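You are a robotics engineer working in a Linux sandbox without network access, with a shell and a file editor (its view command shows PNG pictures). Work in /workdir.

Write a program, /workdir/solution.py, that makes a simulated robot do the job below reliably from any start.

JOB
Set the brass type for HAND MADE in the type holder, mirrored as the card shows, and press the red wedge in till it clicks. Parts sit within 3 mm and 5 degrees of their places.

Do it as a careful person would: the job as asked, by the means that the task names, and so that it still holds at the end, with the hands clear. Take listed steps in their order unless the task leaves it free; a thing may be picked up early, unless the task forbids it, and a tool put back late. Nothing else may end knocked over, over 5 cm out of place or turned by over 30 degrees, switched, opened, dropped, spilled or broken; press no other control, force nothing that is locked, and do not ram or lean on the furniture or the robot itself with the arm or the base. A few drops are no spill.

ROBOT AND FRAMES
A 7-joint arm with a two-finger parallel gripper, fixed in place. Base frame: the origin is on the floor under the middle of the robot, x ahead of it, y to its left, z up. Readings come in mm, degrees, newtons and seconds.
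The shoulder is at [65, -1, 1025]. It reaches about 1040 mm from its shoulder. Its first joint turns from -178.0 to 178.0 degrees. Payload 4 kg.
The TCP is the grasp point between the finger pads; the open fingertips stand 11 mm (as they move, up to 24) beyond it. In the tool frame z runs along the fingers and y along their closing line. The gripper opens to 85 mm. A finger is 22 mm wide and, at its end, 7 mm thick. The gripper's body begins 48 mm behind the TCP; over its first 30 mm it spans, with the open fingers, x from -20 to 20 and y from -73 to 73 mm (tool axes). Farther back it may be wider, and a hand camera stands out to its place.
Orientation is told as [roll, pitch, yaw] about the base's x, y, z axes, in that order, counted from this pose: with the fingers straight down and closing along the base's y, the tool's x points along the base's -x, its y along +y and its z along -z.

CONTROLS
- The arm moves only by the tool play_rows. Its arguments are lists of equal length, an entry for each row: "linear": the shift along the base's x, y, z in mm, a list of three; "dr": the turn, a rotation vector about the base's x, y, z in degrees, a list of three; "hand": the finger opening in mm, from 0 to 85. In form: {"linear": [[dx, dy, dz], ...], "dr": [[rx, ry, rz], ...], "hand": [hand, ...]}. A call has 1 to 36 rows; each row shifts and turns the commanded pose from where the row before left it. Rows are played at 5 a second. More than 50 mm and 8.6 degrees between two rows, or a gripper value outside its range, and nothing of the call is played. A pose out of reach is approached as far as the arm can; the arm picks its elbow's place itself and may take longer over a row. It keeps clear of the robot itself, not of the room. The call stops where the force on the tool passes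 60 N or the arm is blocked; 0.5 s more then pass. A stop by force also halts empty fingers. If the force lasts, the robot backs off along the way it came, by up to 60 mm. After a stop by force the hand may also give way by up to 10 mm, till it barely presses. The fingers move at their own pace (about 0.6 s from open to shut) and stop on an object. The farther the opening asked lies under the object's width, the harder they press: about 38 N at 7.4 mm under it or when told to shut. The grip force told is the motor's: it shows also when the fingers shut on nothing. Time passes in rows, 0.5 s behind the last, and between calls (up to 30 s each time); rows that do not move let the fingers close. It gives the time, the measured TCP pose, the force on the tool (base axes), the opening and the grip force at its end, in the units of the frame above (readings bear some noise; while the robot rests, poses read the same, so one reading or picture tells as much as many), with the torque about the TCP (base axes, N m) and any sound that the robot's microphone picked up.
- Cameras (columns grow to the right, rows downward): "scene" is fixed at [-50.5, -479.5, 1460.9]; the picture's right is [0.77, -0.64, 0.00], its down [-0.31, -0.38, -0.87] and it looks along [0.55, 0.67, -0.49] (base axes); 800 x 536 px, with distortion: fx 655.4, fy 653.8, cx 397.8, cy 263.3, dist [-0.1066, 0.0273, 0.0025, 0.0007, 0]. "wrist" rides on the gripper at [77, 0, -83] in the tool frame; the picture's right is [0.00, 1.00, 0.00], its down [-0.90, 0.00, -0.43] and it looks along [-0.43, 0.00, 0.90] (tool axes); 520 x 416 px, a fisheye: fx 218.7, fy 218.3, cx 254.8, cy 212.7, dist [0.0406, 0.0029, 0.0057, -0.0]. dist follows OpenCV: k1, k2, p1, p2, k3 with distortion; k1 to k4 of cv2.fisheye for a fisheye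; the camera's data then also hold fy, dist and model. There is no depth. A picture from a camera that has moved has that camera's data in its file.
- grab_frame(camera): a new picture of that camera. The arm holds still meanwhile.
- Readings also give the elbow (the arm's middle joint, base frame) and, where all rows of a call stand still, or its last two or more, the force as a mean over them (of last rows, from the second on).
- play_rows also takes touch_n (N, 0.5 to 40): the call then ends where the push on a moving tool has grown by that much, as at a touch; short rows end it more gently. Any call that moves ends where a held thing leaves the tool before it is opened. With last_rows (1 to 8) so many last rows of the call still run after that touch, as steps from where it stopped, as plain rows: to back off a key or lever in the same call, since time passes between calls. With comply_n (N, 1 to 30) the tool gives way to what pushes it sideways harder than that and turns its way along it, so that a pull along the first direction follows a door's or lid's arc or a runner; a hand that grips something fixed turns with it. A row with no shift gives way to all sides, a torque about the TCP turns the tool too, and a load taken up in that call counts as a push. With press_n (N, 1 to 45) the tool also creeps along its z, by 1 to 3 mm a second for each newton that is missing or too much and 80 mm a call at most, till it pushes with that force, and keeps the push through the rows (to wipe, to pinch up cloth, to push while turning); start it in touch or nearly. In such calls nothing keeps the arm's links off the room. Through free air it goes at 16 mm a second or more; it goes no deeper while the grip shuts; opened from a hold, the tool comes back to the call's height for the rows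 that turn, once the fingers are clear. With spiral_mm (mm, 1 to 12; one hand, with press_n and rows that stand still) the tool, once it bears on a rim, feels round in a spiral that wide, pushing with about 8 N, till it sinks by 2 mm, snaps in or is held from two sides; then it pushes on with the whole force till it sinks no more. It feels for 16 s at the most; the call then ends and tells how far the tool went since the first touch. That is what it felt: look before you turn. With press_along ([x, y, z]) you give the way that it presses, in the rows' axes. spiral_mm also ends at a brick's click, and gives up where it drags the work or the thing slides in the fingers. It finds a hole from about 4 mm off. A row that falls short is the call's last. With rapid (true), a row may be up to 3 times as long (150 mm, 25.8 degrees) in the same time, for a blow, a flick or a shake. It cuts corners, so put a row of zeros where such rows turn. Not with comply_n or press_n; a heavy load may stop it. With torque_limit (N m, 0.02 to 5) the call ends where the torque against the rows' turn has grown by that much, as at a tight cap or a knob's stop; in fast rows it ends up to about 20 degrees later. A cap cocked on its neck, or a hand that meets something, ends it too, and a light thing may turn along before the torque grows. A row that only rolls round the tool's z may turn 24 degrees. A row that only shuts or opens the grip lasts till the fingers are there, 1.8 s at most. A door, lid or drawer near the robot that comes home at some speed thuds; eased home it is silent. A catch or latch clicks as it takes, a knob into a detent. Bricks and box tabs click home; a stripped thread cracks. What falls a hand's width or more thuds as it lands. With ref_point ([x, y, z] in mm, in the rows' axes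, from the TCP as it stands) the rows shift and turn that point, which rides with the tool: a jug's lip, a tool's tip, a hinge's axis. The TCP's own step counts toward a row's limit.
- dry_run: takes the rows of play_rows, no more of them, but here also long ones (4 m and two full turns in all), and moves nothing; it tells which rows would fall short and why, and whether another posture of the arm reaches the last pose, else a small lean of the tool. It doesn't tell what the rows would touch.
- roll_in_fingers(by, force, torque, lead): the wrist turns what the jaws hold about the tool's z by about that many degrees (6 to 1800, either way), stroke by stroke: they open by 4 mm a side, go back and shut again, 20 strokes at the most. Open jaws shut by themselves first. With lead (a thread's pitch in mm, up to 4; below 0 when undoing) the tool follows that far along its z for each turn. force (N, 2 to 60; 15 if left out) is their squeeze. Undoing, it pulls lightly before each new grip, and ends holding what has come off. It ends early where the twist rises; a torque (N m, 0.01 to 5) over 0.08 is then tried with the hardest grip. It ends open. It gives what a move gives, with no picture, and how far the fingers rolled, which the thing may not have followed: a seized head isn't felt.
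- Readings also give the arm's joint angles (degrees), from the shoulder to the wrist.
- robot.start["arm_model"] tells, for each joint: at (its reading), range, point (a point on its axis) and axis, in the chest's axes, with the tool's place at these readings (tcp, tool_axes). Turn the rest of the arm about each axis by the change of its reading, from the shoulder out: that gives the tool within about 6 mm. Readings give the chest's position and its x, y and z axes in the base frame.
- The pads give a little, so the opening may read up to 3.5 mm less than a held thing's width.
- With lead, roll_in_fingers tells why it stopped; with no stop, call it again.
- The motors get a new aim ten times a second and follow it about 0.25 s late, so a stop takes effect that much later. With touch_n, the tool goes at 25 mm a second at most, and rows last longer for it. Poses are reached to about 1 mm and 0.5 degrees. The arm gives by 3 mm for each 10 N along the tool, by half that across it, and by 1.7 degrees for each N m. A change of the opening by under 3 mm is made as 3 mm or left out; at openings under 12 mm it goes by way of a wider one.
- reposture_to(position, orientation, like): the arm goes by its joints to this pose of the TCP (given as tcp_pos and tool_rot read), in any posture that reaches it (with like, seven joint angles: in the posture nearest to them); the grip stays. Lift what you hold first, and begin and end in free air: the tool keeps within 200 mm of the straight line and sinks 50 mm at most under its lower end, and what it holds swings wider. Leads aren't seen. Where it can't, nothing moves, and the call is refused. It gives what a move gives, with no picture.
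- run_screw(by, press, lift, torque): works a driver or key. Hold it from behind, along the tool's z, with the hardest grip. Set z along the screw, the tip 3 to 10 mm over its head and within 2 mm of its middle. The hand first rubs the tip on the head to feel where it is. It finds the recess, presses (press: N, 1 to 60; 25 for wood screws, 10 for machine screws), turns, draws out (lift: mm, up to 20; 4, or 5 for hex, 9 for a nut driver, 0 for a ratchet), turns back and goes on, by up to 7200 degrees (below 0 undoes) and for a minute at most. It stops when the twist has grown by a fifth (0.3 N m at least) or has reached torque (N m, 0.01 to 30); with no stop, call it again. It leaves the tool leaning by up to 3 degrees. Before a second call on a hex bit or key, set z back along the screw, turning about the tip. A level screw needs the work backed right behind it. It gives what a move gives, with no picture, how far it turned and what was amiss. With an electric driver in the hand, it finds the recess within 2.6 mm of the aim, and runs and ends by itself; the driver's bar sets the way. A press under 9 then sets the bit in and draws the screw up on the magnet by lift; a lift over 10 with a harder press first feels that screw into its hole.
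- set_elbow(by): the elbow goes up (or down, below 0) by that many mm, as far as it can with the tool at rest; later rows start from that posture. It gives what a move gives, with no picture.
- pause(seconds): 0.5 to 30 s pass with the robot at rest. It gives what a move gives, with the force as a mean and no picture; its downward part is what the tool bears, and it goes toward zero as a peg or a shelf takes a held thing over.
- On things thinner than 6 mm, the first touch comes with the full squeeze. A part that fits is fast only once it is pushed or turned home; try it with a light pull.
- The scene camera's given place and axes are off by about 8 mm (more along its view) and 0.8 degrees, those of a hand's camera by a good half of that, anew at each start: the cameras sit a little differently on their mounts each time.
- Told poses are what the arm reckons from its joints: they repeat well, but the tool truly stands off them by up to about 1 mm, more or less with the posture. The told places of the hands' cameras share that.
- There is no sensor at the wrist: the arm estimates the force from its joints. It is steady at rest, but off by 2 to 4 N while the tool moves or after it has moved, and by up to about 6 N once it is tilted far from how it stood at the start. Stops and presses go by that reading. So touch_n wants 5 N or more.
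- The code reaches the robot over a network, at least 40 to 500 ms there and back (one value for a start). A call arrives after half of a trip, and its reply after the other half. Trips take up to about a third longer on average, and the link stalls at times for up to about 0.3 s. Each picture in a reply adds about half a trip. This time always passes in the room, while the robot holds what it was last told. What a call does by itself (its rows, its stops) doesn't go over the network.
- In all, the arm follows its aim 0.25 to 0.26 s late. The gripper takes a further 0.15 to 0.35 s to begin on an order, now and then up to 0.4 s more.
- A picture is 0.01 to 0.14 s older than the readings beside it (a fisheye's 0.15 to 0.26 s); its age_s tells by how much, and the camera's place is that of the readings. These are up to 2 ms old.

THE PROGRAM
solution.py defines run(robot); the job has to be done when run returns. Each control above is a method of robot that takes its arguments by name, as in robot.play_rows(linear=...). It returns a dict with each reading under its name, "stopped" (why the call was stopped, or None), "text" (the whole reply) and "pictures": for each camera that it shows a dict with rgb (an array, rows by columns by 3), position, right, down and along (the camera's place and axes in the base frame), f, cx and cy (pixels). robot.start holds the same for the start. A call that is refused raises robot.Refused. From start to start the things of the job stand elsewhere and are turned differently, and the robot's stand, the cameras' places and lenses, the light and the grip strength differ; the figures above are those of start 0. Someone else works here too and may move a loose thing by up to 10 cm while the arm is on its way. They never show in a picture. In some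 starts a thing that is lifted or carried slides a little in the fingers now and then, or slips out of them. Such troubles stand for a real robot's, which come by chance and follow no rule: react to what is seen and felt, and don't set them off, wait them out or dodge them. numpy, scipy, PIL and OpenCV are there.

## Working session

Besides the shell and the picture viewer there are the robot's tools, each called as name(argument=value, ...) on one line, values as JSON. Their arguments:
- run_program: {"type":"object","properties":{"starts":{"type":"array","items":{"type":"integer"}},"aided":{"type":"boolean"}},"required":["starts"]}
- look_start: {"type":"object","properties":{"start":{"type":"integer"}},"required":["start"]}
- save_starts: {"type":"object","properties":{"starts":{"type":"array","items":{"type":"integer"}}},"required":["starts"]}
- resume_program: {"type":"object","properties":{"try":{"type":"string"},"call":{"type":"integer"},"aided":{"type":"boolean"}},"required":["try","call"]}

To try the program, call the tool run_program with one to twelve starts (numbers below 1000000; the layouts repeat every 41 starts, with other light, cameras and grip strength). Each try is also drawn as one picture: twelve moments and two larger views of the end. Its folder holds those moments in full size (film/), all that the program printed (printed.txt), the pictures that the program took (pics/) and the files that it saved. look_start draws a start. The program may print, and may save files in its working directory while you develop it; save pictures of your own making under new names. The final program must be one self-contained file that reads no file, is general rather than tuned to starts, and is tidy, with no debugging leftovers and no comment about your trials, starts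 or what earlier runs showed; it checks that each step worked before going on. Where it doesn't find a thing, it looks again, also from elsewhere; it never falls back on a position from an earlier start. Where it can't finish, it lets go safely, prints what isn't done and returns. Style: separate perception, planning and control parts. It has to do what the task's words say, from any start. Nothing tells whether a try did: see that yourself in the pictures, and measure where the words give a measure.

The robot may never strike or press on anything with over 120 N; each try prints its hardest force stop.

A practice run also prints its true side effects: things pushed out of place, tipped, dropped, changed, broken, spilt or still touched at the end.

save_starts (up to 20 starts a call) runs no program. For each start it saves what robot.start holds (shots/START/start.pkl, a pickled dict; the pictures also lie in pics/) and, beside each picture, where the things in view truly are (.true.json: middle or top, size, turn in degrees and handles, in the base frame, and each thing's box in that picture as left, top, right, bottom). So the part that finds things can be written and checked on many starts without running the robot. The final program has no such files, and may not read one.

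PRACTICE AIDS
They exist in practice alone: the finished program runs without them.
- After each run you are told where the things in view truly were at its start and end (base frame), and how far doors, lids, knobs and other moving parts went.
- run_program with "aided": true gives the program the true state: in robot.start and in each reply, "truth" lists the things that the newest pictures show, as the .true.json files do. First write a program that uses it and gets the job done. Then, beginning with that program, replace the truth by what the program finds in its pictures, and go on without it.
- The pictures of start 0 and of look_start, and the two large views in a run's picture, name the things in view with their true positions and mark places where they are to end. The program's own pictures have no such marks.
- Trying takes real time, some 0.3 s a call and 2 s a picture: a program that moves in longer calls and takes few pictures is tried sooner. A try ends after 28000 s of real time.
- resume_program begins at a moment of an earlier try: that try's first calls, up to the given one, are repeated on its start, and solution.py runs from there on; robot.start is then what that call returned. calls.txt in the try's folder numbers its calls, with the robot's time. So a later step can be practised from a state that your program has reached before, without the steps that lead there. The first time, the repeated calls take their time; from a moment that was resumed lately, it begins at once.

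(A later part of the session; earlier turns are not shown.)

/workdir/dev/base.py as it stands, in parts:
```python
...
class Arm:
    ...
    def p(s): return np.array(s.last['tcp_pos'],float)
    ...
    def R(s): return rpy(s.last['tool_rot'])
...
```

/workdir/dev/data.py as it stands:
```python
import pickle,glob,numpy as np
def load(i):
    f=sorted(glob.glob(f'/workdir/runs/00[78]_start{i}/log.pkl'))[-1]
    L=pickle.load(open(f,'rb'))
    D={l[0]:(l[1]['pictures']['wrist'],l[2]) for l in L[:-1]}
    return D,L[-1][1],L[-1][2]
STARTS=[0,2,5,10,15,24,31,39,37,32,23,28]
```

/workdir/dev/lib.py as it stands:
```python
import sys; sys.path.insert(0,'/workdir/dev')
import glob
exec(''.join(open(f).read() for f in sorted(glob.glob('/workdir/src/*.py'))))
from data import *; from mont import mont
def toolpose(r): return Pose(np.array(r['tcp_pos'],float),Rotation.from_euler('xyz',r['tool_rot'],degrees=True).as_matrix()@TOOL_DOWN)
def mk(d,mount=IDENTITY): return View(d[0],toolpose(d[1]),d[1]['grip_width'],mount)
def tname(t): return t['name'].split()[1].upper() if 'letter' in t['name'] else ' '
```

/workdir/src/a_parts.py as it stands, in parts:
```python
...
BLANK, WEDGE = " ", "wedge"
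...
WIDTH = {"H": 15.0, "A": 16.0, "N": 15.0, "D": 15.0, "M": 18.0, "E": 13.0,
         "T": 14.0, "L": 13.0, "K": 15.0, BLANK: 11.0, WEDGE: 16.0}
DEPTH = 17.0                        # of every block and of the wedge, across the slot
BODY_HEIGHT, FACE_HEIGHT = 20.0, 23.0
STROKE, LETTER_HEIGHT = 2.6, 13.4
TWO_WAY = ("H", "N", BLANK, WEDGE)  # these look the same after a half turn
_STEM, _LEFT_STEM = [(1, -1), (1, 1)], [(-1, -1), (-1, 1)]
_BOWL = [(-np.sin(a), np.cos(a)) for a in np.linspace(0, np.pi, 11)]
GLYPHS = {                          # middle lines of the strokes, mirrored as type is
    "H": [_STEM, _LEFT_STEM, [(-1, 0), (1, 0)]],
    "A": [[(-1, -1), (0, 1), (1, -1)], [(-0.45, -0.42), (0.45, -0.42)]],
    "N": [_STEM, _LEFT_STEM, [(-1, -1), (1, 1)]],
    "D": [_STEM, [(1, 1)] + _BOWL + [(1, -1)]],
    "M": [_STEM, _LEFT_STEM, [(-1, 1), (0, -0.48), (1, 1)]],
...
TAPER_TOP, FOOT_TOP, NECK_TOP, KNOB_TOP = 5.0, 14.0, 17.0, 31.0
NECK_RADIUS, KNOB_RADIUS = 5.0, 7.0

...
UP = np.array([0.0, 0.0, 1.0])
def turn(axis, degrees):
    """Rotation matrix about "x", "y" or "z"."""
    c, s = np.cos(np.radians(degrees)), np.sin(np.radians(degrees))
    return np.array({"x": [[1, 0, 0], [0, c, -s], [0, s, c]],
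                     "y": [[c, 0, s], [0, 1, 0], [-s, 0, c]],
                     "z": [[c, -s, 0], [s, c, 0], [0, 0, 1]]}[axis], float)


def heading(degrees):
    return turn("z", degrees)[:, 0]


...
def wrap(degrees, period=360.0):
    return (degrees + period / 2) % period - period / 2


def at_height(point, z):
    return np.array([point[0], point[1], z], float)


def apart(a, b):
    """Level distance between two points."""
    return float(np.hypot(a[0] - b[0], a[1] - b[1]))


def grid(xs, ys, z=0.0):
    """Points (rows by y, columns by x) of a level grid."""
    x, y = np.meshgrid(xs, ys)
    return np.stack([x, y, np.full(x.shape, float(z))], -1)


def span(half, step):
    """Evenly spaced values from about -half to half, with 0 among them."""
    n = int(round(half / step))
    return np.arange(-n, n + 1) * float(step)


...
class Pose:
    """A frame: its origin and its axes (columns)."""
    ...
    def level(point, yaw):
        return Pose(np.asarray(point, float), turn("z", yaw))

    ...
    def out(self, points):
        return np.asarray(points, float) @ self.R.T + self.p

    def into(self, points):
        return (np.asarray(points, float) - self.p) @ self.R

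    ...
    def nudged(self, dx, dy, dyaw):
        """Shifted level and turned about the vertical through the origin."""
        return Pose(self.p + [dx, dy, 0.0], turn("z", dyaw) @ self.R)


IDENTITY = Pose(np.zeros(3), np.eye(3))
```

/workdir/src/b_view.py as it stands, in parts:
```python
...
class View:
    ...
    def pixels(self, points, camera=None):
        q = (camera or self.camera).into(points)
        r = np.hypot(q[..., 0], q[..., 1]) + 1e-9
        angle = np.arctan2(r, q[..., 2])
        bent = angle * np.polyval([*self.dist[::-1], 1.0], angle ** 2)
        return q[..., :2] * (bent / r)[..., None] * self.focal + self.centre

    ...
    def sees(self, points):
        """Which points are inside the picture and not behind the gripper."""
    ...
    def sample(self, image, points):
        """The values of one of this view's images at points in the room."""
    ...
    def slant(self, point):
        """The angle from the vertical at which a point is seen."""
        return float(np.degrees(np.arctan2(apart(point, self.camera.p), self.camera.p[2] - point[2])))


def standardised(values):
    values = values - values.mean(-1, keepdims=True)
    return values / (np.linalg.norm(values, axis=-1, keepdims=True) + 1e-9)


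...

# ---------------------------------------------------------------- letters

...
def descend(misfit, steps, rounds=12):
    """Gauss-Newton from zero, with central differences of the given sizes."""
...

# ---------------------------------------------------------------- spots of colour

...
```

View /workdir/pics/a.png

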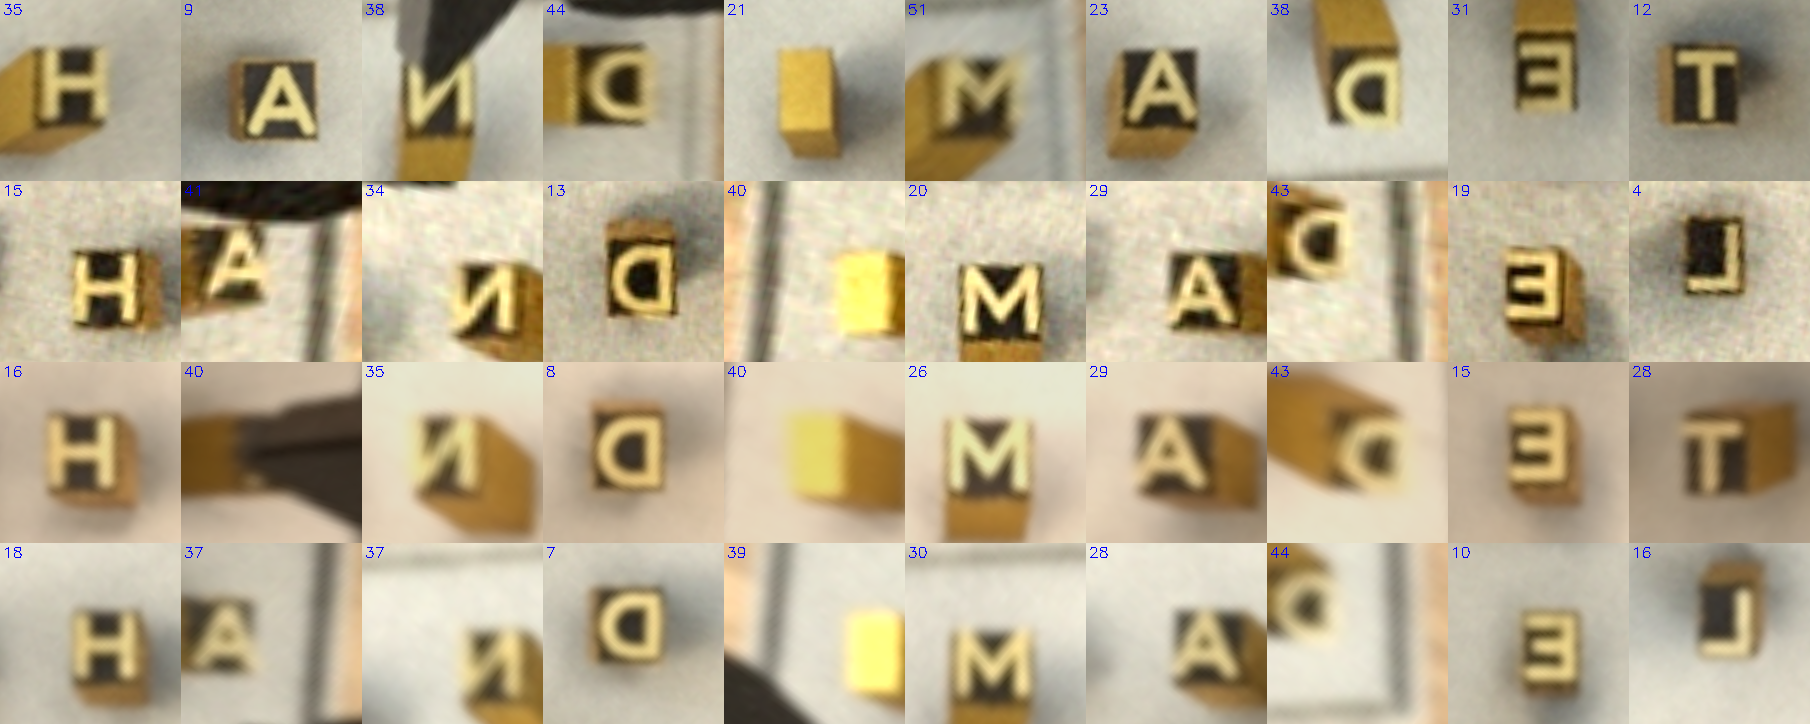

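```bash
cd /workdir; python3 - <<'E'
import re
s=open('src/b_view.py').read()
a=s.index('# ---------------------------------------------------------------- letters')
b=s.index('# ---------------------------------------------------------------- spots of colour')
new='''def descend(misfit, steps, rounds=10):
    """Gauss-Newton from zero, with central differences of the given sizes."""
    steps = np.asarray(steps, float)
    x = np.zeros(len(steps))
    now = misfit(x)
    for _ in range(rounds):
        slopes = np.stack([(misfit(x + d) - misfit(x - d)) / 2 for d in np.diag(steps)], 1)
        move = -np.linalg.lstsq(slopes, now, rcond=1e-3)[0]
        move /= max(1.0, np.abs(move).max() / 4)
        for share in (1.0, 0.4):
            then = misfit(x + share * move * steps)
            if then @ then < now @ now:
                break
        else:
            break
        x, now = x + share * move * steps, then
        if np.abs(share * move).max() < 0.08:
            break
    return x, float(now @ now)


# ---------------------------------------------------------------- drawing a part to compare it

@dataclass(frozen=True)
class Part:
    """A block or the wedge as it was seen; score is the share of the picture that it explains."""
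    kind: str
    pose: Pose
    score: float = 1.0

    @property
    def middle(self):
        return self.pose.out([0, 0, (KNOB_TOP if self.kind == WEDGE else BODY_HEIGHT) / 2])

    @property
    def upright(self):
        return self.pose.R[2, 2] > 0.9


def rectangle(length, width, z):
    return np.array([[1, 1, 0], [-1, 1, 0], [-1, -1, 0], [1, -1, 0]]) * [length / 2, width / 2, 0] + z * UP


def circle(radius, z, corners=16):
    return np.array([radius * heading(360 * (k + 0.5) / corners) + z * UP for k in range(corners)])


def walls(lower, upper):
    return [np.array([lower[k - 1], lower[k], upper[k], upper[k - 1]]) for k in range(4)]


def stroke_outlines(letter):
    """The letter's face as convex pieces."""
    half = np.array([WIDTH[letter] / 2 - STROKE, (LETTER_HEIGHT - STROKE) / 2])
    pieces = []
    for stroke in GLYPHS[letter]:
        corners = np.column_stack([np.array(stroke) * half, np.zeros(len(stroke))])
        for a, b in zip(corners, corners[1:]):
            square = np.abs(b - a)[:2].min() < 1e-6
            pen = rectangle(STROKE, STROKE, FACE_HEIGHT) if square else circle(0.52 * STROKE, FACE_HEIGHT, 8)
            pieces.append(np.vstack([a + pen, b + pen]))
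    return pieces


class Shape:
    """A part as patches of one colour each: a convex body, and a crown (letter or knob) on it."""

    def __init__(self, kind):
        width = WIDTH[kind]
        self.height = FOOT_TOP if kind == WEDGE else BODY_HEIGHT
        top, bottom = rectangle(width, DEPTH, self.height), rectangle(width, DEPTH, 0)
        self.crown, self.face = [], []
        if kind == WEDGE:
            waist, bottom = rectangle(width, DEPTH, TAPER_TOP), rectangle(width - 4, DEPTH - 2, 0)
            self.body = walls(bottom, waist) + walls(waist, top) + [bottom[::-1], top]
            self.crown = [[np.vstack([circle(NECK_RADIUS, FOOT_TOP), circle(NECK_RADIUS, NECK_TOP)])],
                          [np.vstack([circle(KNOB_RADIUS, NECK_TOP), circle(KNOB_RADIUS, KNOB_TOP - 0.4)])]]
            self.face = [circle(KNOB_RADIUS - 0.8, KNOB_TOP)]
        else:
            self.body = walls(bottom, top) + [bottom[::-1], top]
            if kind != BLANK:
                self.body.append(rectangle(width - 1.0, DEPTH - 1.0, BODY_HEIGHT))
                self.face = stroke_outlines(kind)
                self.crown = [[np.vstack([piece, piece - (FACE_HEIGHT - BODY_HEIGHT) * UP]) for piece in self.face]]
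        self.normals = [np.cross(face[1] - face[0], face[2] - face[1]) for face in self.body]

    def patches(self, eye):
        """Lists of convex pieces, in the order in which to paint them for an eye in the part's frame."""
        body = [[face] if (eye - face[0]) @ normal > 0 else [] for face, normal in zip(self.body, self.normals)]
        if eye[2] > self.height:
            return body + self.crown + [self.face if self.face and eye[2] > self.face[0][0, 2] else []]
        return [[]] + self.crown[::-1] + body


shape_of = lru_cache(None)(Shape)


class Window:
    """The piece of a picture around a part, against which drawings of parts are compared."""
    FINE = 5

    def __init__(self, view, outline, margin, behind=()):
        """outline: points that the window holds; behind: other patches to paint first."""
        self.view = view
        uv = view.pixels(outline)
        limit = np.array(view.grey.shape[::-1])
        self.corner = np.clip(np.floor(uv.min(0) - margin - 4).astype(int), 0, limit - 8)
        self.size = np.clip(np.ceil(uv.max(0) + margin + 5).astype(int), self.corner + 8, limit) - self.corner
        self.backdrop = np.zeros(self.size[::-1] * self.FINE, np.uint8)
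        inside = self.shrunk(self.painted([[outline]], IDENTITY) > 0) > 0.5
        self.mask = ndimage.distance_transform_edt(~inside) <= margin
        self.backdrop = self.painted(behind, IDENTITY)
        self.first = len(behind) + 1
        (left, top), (width, height) = self.corner, self.size
        colours = view.rgb[top:top + height, left:left + width][self.mask] / view.level
        self.colours = colours @ np.array([[0.4, 0.4, 0.2], [0.8, 0.0, -0.8], [-0.5, 1.0, -0.5]]).T
        self.colours -= self.colours.mean(0)
        self.colours /= np.linalg.norm(self.colours) + 1e-9
        self.ramps = (np.argwhere(self.mask) - self.size[::-1] / 2) / self.size.max()

    def painted(self, patches, pose, first=1):
        labels = self.backdrop.copy()
        pieces = [(label, piece) for label, patch in enumerate(patches, first) for piece in patch]
        if pieces:
            uv = self.view.pixels(pose.out(np.vstack([piece for _, piece in pieces])))
            uv = np.round(((uv - self.corner + 0.5) * self.FINE - 0.5) * 16).astype(np.int32)
            at = 0
            for label, piece in pieces:
                cv2.fillConvexPoly(labels, cv2.convexHull(uv[at:at + len(piece)]), label, cv2.LINE_8, 4)
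                at += len(piece)
        return labels

    def shrunk(self, fine):
        return cv2.resize(fine.view(np.uint8) * np.uint8(255), tuple(self.size), interpolation=cv2.INTER_AREA) / 255.0

    def misfit(self, kind, pose, blur=0.9):
        """What is left of the picture when each patch gets the colour that suits it best."""
        patches = shape_of(kind).patches(pose.into(self.view.camera.p))
        labels = self.painted(patches, pose, self.first)
        used = list(range(self.first)) + [k for k, patch in enumerate(patches, self.first) if patch]
        cover = np.stack([cv2.GaussianBlur(self.shrunk(labels == k), (0, 0), blur)[self.mask] for k in used], 1)
        basis = np.column_stack([cover, cover[:, :1] * self.ramps])
        colours = np.linalg.solve(basis.T @ basis + 0.3 * np.eye(basis.shape[1]), basis.T @ self.colours)
        return (basis @ colours - self.colours).ravel()

    def fit(self, kind, pose_of, steps, rounds=10):
        """The best of the poses pose_of(x), from x = 0 on; the picture's blur is fitted along."""
        def misfit(x):
            return self.misfit(kind, pose_of(x[:-1]), 0.9 * np.exp(np.clip(x[-1], -1, 0.8)))
        x, left = descend(misfit, [*steps, 0.15], rounds)
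        return Part(kind, pose_of(x[:-1]), 1 - left)

    def fit_level(self, part, rounds=10):
        """The part, shifted and turned on what it rests on."""
        own = Pose(part.pose.p - part.middle, part.pose.R)
        middle = Pose(part.middle, np.eye(3))
        return self.fit(part.kind, lambda x: middle.nudged(*x) @ own, [0.3, 0.3, 2.0], rounds)


def corners_of(part, lowest=0.0):
    """The corners of the box round a part, from a height of its own on."""
    top = {WEDGE: KNOB_TOP, BLANK: BODY_HEIGHT}.get(part.kind, FACE_HEIGHT)
    return part.pose.out(np.vstack([rectangle(WIDTH[part.kind], DEPTH, z) for z in (lowest, top)]))


def refine(view, part, lowest=0.0, margin=3):
    """A part's pose, fitted from a guess that is within about 2 mm."""
    for _ in range(3):
        before, part = part, Window(view, corners_of(part, lowest), margin).fit_level(part)
        if apart(before.middle, part.middle) < 0.7:
            break
    return part


# ---------------------------------------------------------------- reading letters

GLYPH_STEP, GLYPH_REACH = 0.75, 15


@lru_cache(None)
def glyph_bank():
    """Every letter at every tenth degree, seen square on: names, zero-mean shades and masks."""
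    size, fine = 2 * GLYPH_REACH + 1, 4
    axis = span(GLYPH_REACH * GLYPH_STEP, GLYPH_STEP)
    points = grid(axis, axis).reshape(-1, 3)
    names, shades, masks = [], [], []
    for letter in GLYPHS:
        pieces = stroke_outlines(letter)
        for yaw in range(0, 180 if letter in TWO_WAY else 360, 10):
            image = np.zeros((size * fine,) * 2, np.float32)
            for piece in pieces:
                xy = (piece @ turn("z", yaw).T)[:, :2] / GLYPH_STEP * fine + (size * fine - 1) / 2
                cv2.fillConvexPoly(image, cv2.convexHull(np.round(xy).astype(np.int32)), 1.0)
            image = cv2.GaussianBlur(cv2.resize(image, (size, size), interpolation=cv2.INTER_AREA), (0, 0), 1.0)
            mask = (np.abs(points @ turn("z", yaw))[:, :2] <= [WIDTH[letter] / 2 - 1.0, LETTER_HEIGHT / 2 + 0.3]).all(1)
            shade = np.zeros(size * size)
            shade[mask] = standardised(image.ravel()[mask])
            names.append((letter, yaw))
            shades.append(shade)
            masks.append(mask)
    return names, np.array(shades, np.float32), np.array(masks, np.float32)


def letter_guesses(view, face, radius, letters=GLYPHS):
    """Blocks whose letters may be near the middle of a face (a pose with z out of it), best first."""
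    names, shades, masks = glyph_bank()
    chosen = [k for k, (letter, _) in enumerate(names) if letter in letters]
    shades, masks = shades[chosen], masks[chosen]
    axis = span(radius + GLYPH_REACH * GLYPH_STEP, GLYPH_STEP)
    image = view.sample(view.grey, face.out(grid(axis, axis)))
    windows = np.lib.stride_tricks.sliding_window_view(image, (2 * GLYPH_REACH + 1,) * 2)
    shifts = len(windows)
    windows = windows.reshape(shifts * shifts, -1)
    count = masks.sum(1)
    spread = windows ** 2 @ masks.T - (windows @ masks.T) ** 2 / count
    scores = windows @ shades.T / np.sqrt(np.maximum(spread, 0) + count * (0.1 * image.mean()) ** 2)
    guesses = []
    for k in np.argsort(-scores.max(0))[:60]:
        letter, yaw = names[chosen[k]]
        period = 180 if letter in TWO_WAY else 360
        if all(letter != other or abs(wrap(yaw - known, period)) > 35 for other, known, _ in guesses):
            row, col = divmod(int(scores[:, k].argmax()), shifts)
            pose = face @ Pose.level([axis[col + GLYPH_REACH], axis[row + GLYPH_REACH], -FACE_HEIGHT], yaw)
            guesses.append((letter, yaw, Part(letter, pose, float(scores[:, k].max()))))
    return [part for _, _, part in guesses]


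def best_of(view, guesses, keep=3):
    """The guess that explains most of the picture around them all, fitted."""
    window = Window(view, np.vstack([corners_of(guess) for guess in guesses]), 2)
    guesses = sorted(guesses, key=lambda guess: np.sum(window.misfit(guess.kind, guess.pose) ** 2))
    return refine(view, max((window.fit_level(guess, 4) for guess in guesses[:keep]), key=lambda part: part.score))


def brass_patch(view, near, z, radius):
    """The rectangle round the brass-coloured patch at a place: middle, length, width, yaw of its length."""
    step = 0.5
    axis = span(radius + 22, step)
    points = grid(axis, axis) + at_height(near, z)
    image = view.sample(view.gold, points) + 0.4 * np.minimum(view.sample(view.warmth, points), 1.5)
    image = cv2.GaussianBlur(image - np.median(image), (0, 0), 1.5)
    image[np.hypot(*np.meshgrid(axis, axis)) > radius + 20] = 0
    core = np.where(np.hypot(*np.meshgrid(axis, axis)) <= radius, cv2.GaussianBlur(image, (0, 0), 6), 0)
    peak = np.unravel_index(core.argmax(), core.shape)
    labels, _ = ndimage.label(image > 0.5 * core[peak])
    if core[peak] < 0.08 or not labels[peak]:
        return None
    (x, y), (length, width), yaw = cv2.minAreaRect(points[labels == labels[peak]][:, :2].astype(np.float32))
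    return np.array([x, y, z]), max(length, width), min(length, width), yaw + (90 if width > length else 0)


def read_block(view, near, floor, radius=8.0, kinds=(*GLYPHS, BLANK)):
    """The upright block that shows near a place on a floor, or None."""
    guesses = []
    if set(kinds) & set(GLYPHS):
        guesses = letter_guesses(view, Pose.level(at_height(near, floor + FACE_HEIGHT), 0), radius, kinds)[:8]
        guesses = [guess for guess in guesses if guess.score > 0.4]
    patch = brass_patch(view, near, floor + BODY_HEIGHT / 2, radius) if BLANK in kinds else None
    if patch:
        guesses += [Part(BLANK, Pose.level(at_height(patch[0], floor), yaw)) for yaw in range(0, 180, 30)]
    return best_of(view, guesses) if guesses else None


'''
open('src/b_view.py','w').write(s[:a]+new+s[b:])
s=open('src/a_parts.py').read()
s=s.replace("NECK_RADIUS, KNOB_RADIUS = 5.0, 7.0","NECK_RADIUS, KNOB_RADIUS = 4.6, 7.5").replace("np.linspace(0, np.pi, 11)","np.linspace(0, np.pi, 7)")
open('src/a_parts.py','w').write(s)
E
cd dev; cat > t1.py <<'E'
from lib import *
import time
for i in STARTS:
    D,T,S=load(i); B=[t for t in T if 'block' in t['name']]
    views=[mk(D[f't{k}']) for k in range(6)]+[mk(D[k]) for k in ('w0',)]; sight=[]; bad=[]; sc=[]; ye=[]; t0=time.time()
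    for v,view in enumerate(views):
        for k,b in enumerate(B):
            c=at_height(b['centre'],913)
            if view.slant(c)>38 or not view.sees(c+np.array([[12,12,0],[-12,12,0],[12,-12,0],[-12,-12,0]])).all(): continue
            r=read_block(view,c,890,11); sc.append(r.score); e=wrap(r.pose.yaw-b['yaw'],180 if r.kind in TWO_WAY else 360)
            if r.kind!=tname(b) or abs(e)>5: bad.append('%s>%s e%.0f s%.2f sl%.0f'%(tname(b),r.kind,e,r.score,view.slant(c))); continue
            ye.append(e)
    t1=time.time()
    print(i,'n',len(sc),'score',np.percentile(sc,[0,10,50]).round(2),'%.2fs'%((t1-t0)/len(sc)),'yaw err %.2f %.2f'%(np.mean(ye),np.std(ye)),bad)
E
python3 t1.py; python3 - <<'E'
import pickle,json,numpy as np
for i in range(0,41):
    s=pickle.load(open(f'/workdir/shots/{i}/start.pkl','rb')); p=s['pictures']['scene']; w=s['pictures']['wrist']
    h=p['position']+p['along']*(885-p['position'][2])/p['along'][2]
    print(i,'%.0f/%.0f'%(np.degrees(np.arctan2(h[1],h[0]-60)),np.hypot(h[1],h[0]-60)),(w['position']-s['tcp_pos']).round(),end='; ')
E
```

```text
0 n 46 score [0.88 0.91 0.93] 0.11s yaw err 0.66 0.46 []
2 n 46 score [0.76 0.84 0.89] 0.11s yaw err 0.51 0.86 []
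5 n 48 score [0.78 0.84 0.88] 0.12s yaw err 0.50 0.78 []
10 n 49 score [0.87 0.89 0.91] 0.11s yaw err 0.60 0.50 []
15 n 46 score [0.87 0.9  0.93] 0.11s yaw err 0.59 0.80 []
24 n 46 score [0.8  0.84 0.9 ] 0.11s yaw err 0.75 0.95 []
31 n 46 score [0.88 0.9  0.94] 0.12s yaw err 0.86 0.70 [' >L e-159 s0.90 sl37']
39 n 49 score [0.83 0.86 0.91] 0.12s yaw err -0.39 0.70 []
37 n 46 score [0.88 0.92 0.94] 0.12s yaw err -0.15 0.77 []
32 n 48 score [0.79 0.88 0.91] 0.12s yaw err -0.03 0.55 [' >T e102 s0.79 sl36']
23 n 46 score [0.9  0.93 0.94] 0.12s yaw err 0.25 0.92 []
28 n 46 score [0.83 0.85 0.9 ] 0.12s yaw err -0.31 1.22 []
0 30/631 [-77.   0.  83.]; 1 57/511 [-77.   0.  83.]; 2 48/605 [-77.   0.  83.]; 3 51/466 [-77.   0.  83.]; 4 71/605 [-77.   0.  83.]; 5 78/631 [-77.   0.  83.]; 6 60/573 [-77.   0.  83.]; 7 72/732 [-77.   0.  83.]; 8 67/608 [-77.  -0.  83.]; 9 35/612 [-77.   0.  83.]; 10 54/457 [-77.   0.  83.]; 11 66/589 [-77.   0.  83.]; 12 28/535 [-77.   0.  83.]; 13 45/517 [-77.  -0.  83.]; 14 46/520 [-77.  -0.  83.]; 15 67/614 [-77.   0.  82.]; 16 70/568 [-77.  -0.  83.]; 17 50/531 [-77.  -0.  83.]; 18 73/650 [-77.  -0.  83.]; 19 68/514 [-77.   0.  83.]; 20 44/477 [-77.   0.  83.]; 21 56/562 [-77.   0.  83.]; 22 67/657 [-77.  -0.  83.]; 23 25/688 [-77.  -0.  83.]; 24 1/501 [-77.   0.  83.]; 25 50/560 [-77.  -0.  83.]; 26 45/523 [-77.   0.  83.]; 27 29/658 [-77.  -0.  83.]; 28 43/647 [-77.   0.  83.]; 29 47/501 [-77.  -0.  83.]; 30 44/592 [-77.  -0.  83.]; 31 51/575 [-77.  -0.  83.]; 32 52/568 [-77.   0.  83.]; 33 37/730 [-77.  -0.  83.]; 34 56/565 [-77.   0.  83.]; 35 65/653 [-77.  -0.  83.]; 36 45/393 [-76.   0.  80.]; 37 69/536 [-77.  -0.  83.]; 38 50/410 [-77.  -0.  83.]; 39 41/591 [-77.   0.  83.]; 40 70/452 [-77.   0.  83.]; 
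```

```bash
cd /workdir && ls -la . src dev runs && cat src/a_parts.py src/c_hand.py
```

```text
.:
total 40
drwxr-xr-x  8 agent agent 4096 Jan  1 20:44 .
drwxr-xr-x 22 root  root  4096 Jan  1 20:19 ..
drwxr-xr-x  2 agent agent 4096 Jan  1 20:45 dev
-rw-r--r--  1 agent agent 1643 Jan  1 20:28 lay.py
drwxr-xr-x  2 agent agent 4096 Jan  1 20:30 pics
drwxr-xr-x 17 agent agent 4096 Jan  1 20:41 runs
drwxr-xr-x 43 agent agent 4096 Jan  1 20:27 shots
-rw-r--r--  1 agent agent 3483 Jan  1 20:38 solution.py
drwxr-xr-x  2 agent agent 4096 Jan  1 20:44 src
drwxr-xr-x  3 agent agent 4096 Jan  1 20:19 start0

dev:
total 96
drwxr-xr-x 2 agent agent 4096 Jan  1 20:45 .
drwxr-xr-x 8 agent agent 4096 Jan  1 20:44 ..
-rw-r--r-- 1 agent agent 1471 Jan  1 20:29 base.py
-rw-r--r-- 1 agent agent  308 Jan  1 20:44 cal0.pkl
-rw-r--r-- 1 agent agent  308 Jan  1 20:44 cal10.pkl
-rw-r--r-- 1 agent agent  308 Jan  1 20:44 cal15.pkl
-rw-r--r-- 1 agent agent  308 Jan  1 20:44 cal2.pkl
-rw-r--r-- 1 agent agent  308 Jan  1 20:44 cal23.pkl
-rw-r--r-- 1 agent agent  308 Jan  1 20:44 cal24.pkl
-rw-r--r-- 1 agent agent  308 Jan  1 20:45 cal28.pkl
-rw-r--r-- 1 agent agent  308 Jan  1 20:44 cal31.pkl
-rw-r--r-- 1 agent agent  308 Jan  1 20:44 cal32.pkl
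-rw-r--r-- 1 agent agent  308 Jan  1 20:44 cal37.pkl
-rw-r--r-- 1 agent agent  308 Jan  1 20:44 cal39.pkl
-rw-r--r-- 1 agent agent  308 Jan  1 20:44 cal5.pkl
-rw-r--r-- 1 agent agent 1577 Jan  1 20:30 cam.py
-rw-r--r-- 1 agent agent  281 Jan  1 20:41 data.py
-rw-r--r-- 1 agent agent 1390 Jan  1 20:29 e1.py
-rw-r--r-- 1 agent agent 2471 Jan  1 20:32 e2.py
-rw-r--r-- 1 agent agent 2012 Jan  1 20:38 e3.py
-rw-r--r-- 1 agent agent  481 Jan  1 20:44 lib.py
-rw-r--r-- 1 agent agent  547 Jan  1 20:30 mont.py
-rw-r--r-- 1 agent agent  910 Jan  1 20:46 t1.py
-rw-r--r-- 1 agent agent  479 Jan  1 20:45 t2.py

runs:
total 68
drwxr-xr-x 17 agent agent 4096 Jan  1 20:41 .
drwxr-xr-x  8 agent agent 4096 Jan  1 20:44 ..
drwxr-xr-x  3 agent agent 4096 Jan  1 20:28 004_start15
drwxr-xr-x  4 agent agent 4096 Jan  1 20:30 005_start0
drwxr-xr-x  4 agent agent 4096 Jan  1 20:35 006_start0
drwxr-xr-x  4 agent agent 4096 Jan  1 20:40 007_start0
drwxr-xr-x  4 agent agent 4096 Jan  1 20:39 007_start10
drwxr-xr-x  4 agent agent 4096 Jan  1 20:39 007_start15
drwxr-xr-x  4 agent agent 4096 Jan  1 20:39 007_start2
drwxr-xr-x  4 agent agent 4096 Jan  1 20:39 007_start24
drwxr-xr-x  4 agent agent 4096 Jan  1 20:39 007_start31
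drwxr-xr-x  4 agent agent 4096 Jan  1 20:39 007_start39
drwxr-xr-x  4 agent agent 4096 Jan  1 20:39 007_start5
drwxr-xr-x  4 agent agent 4096 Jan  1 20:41 008_start23
drwxr-xr-x  4 agent agent 4096 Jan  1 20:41 008_start28
drwxr-xr-x  4 agent agent 4096 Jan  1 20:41 008_start32
drwxr-xr-x  4 agent agent 4096 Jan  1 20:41 008_start37

src:
total 44
drwxr-xr-x 2 agent agent  4096 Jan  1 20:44 .
drwxr-xr-x 8 agent agent  4096 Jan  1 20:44 ..
-rw-r--r-- 1 agent agent  4539 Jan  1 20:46 a_parts.py
-rw-r--r-- 1 agent agent 20678 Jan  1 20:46 b_view.py
-rw-r--r-- 1 agent agent   235 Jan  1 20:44 c_hand.py
"""Set brass type for HAND MADE in the type holder and lock it with the wedge.

The file has four parts: the dimensions of the parts, perception (pictures to
poses), planning (poses to grasps) and control (grasps to motions), and last
the job that ties them together. Lengths are in mm, angles in degrees.
"""
from dataclasses import dataclass, replace
from functools import lru_cache

import cv2
import numpy as np
from scipy import ndimage
from scipy.optimize import least_squares
from scipy.spatial.transform import Rotation

# ============================================================================
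# The parts
# ============================================================================

TEXT = "HAND MADE"                  # set from the handle's end of the slot on
BLANK, WEDGE = " ", "wedge"

# A block's frame: origin under its middle, x across the letter, y up the letter.
WIDTH = {"H": 15.0, "A": 16.0, "N": 15.0, "D": 15.0, "M": 18.0, "E": 13.0,
         "T": 14.0, "L": 13.0, "K": 15.0, BLANK: 11.0, WEDGE: 16.0}
DEPTH = 17.0                        # of every block and of the wedge, across the slot
BODY_HEIGHT, FACE_HEIGHT = 20.0, 23.0
STROKE, LETTER_HEIGHT = 2.6, 13.4
TWO_WAY = ("H", "N", BLANK, WEDGE)  # these look the same after a half turn

_STEM, _LEFT_STEM = [(1, -1), (1, 1)], [(-1, -1), (-1, 1)]
_BOWL = [(-np.sin(a), np.cos(a)) for a in np.linspace(0, np.pi, 7)]
GLYPHS = {                          # middle lines of the strokes, mirrored as type is
    "H": [_STEM, _LEFT_STEM, [(-1, 0), (1, 0)]],
    "A": [[(-1, -1), (0, 1), (1, -1)], [(-0.45, -0.42), (0.45, -0.42)]],
    "N": [_STEM, _LEFT_STEM, [(-1, -1), (1, 1)]],
    "D": [_STEM, [(1, 1)] + _BOWL + [(1, -1)]],
    "M": [_STEM, _LEFT_STEM, [(-1, 1), (0, -0.48), (1, 1)]],
    "E": [_STEM, [(-1, 1), (1, 1)], [(-1, -1), (1, -1)], [(-0.6, 0), (1, 0)]],
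    "T": [[(-1, 1), (1, 1)], [(0, -1), (0, 1)]],
    "L": [_STEM, [(-1, -1), (1, -1)]],
    "K": [_STEM, [(1, -0.15), (-1, 1)], [(0.25, 0.25), (-1, -1)]],
}

# The wedge, standing: a steel foot tapered at its bottom, a neck, a red knob.
TAPER_TOP, FOOT_TOP, NECK_TOP, KNOB_TOP = 5.0, 14.0, 17.0, 31.0
NECK_RADIUS, KNOB_RADIUS = 4.6, 7.5

# The holder's frame: origin in the middle of its top, x toward the handle.
HOLDER_LENGTH, HOLDER_WIDTH, HOLDER_HEIGHT = 187.5, 50.5, 36.0
HANDLE_END = 204.0
SLOT_LENGTH, SLOT_DEPTH = 151.0, 9.0
TRAY_FLOOR = 5.0                    # over the bench

UP = np.array([0.0, 0.0, 1.0])


def turn(axis, degrees):
    """Rotation matrix about "x", "y" or "z"."""
    c, s = np.cos(np.radians(degrees)), np.sin(np.radians(degrees))
    return np.array({"x": [[1, 0, 0], [0, c, -s], [0, s, c]],
                     "y": [[c, 0, s], [0, 1, 0], [-s, 0, c]],
                     "z": [[c, -s, 0], [s, c, 0], [0, 0, 1]]}[axis], float)


def heading(degrees):
    return turn("z", degrees)[:, 0]


def bearing(vector):
    return float(np.degrees(np.arctan2(vector[1], vector[0])))


def wrap(degrees, period=360.0):
    return (degrees + period / 2) % period - period / 2


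def at_height(point, z):
    return np.array([point[0], point[1], z], float)


def apart(a, b):
    """Level distance between two points."""
    return float(np.hypot(a[0] - b[0], a[1] - b[1]))


def grid(xs, ys, z=0.0):
    """Points (rows by y, columns by x) of a level grid."""
    x, y = np.meshgrid(xs, ys)
    return np.stack([x, y, np.full(x.shape, float(z))], -1)


def span(half, step):
    """Evenly spaced values from about -half to half, with 0 among them."""
    n = int(round(half / step))
    return np.arange(-n, n + 1) * float(step)


@dataclass(frozen=True)
class Pose:
    """A frame: its origin and its axes (columns)."""
    p: np.ndarray
    R: np.ndarray

    @staticmethod
    def level(point, yaw):
        return Pose(np.asarray(point, float), turn("z", yaw))

    @property
    def yaw(self):
        return bearing(self.R[:, 0])

    def out(self, points):
        return np.asarray(points, float) @ self.R.T + self.p

    def into(self, points):
        return (np.asarray(points, float) - self.p) @ self.R

    def __matmul__(self, other):
        return Pose(self.out(other.p), self.R @ other.R)

    def inverse(self):
        return Pose(-self.p @ self.R, self.R.T)

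    def shifted(self, by):
        return Pose(self.p + by, self.R)

    def nudged(self, dx, dy, dyaw):
        """Shifted level and turned about the vertical through the origin."""
        return Pose(self.p + [dx, dy, 0.0], turn("z", dyaw) @ self.R)


IDENTITY = Pose(np.zeros(3), np.eye(3))


FINGER_WIDTH = 22.0
TOOL_DOWN = np.diag([-1.0, 1.0, -1.0])


def fingertip(opening):
    """How far the fingertips stand beyond the TCP; they swing on links."""
    return float(np.sqrt(57.15 ** 2 - (opening / 2 - 5.3) ** 2) - 33.0)
```

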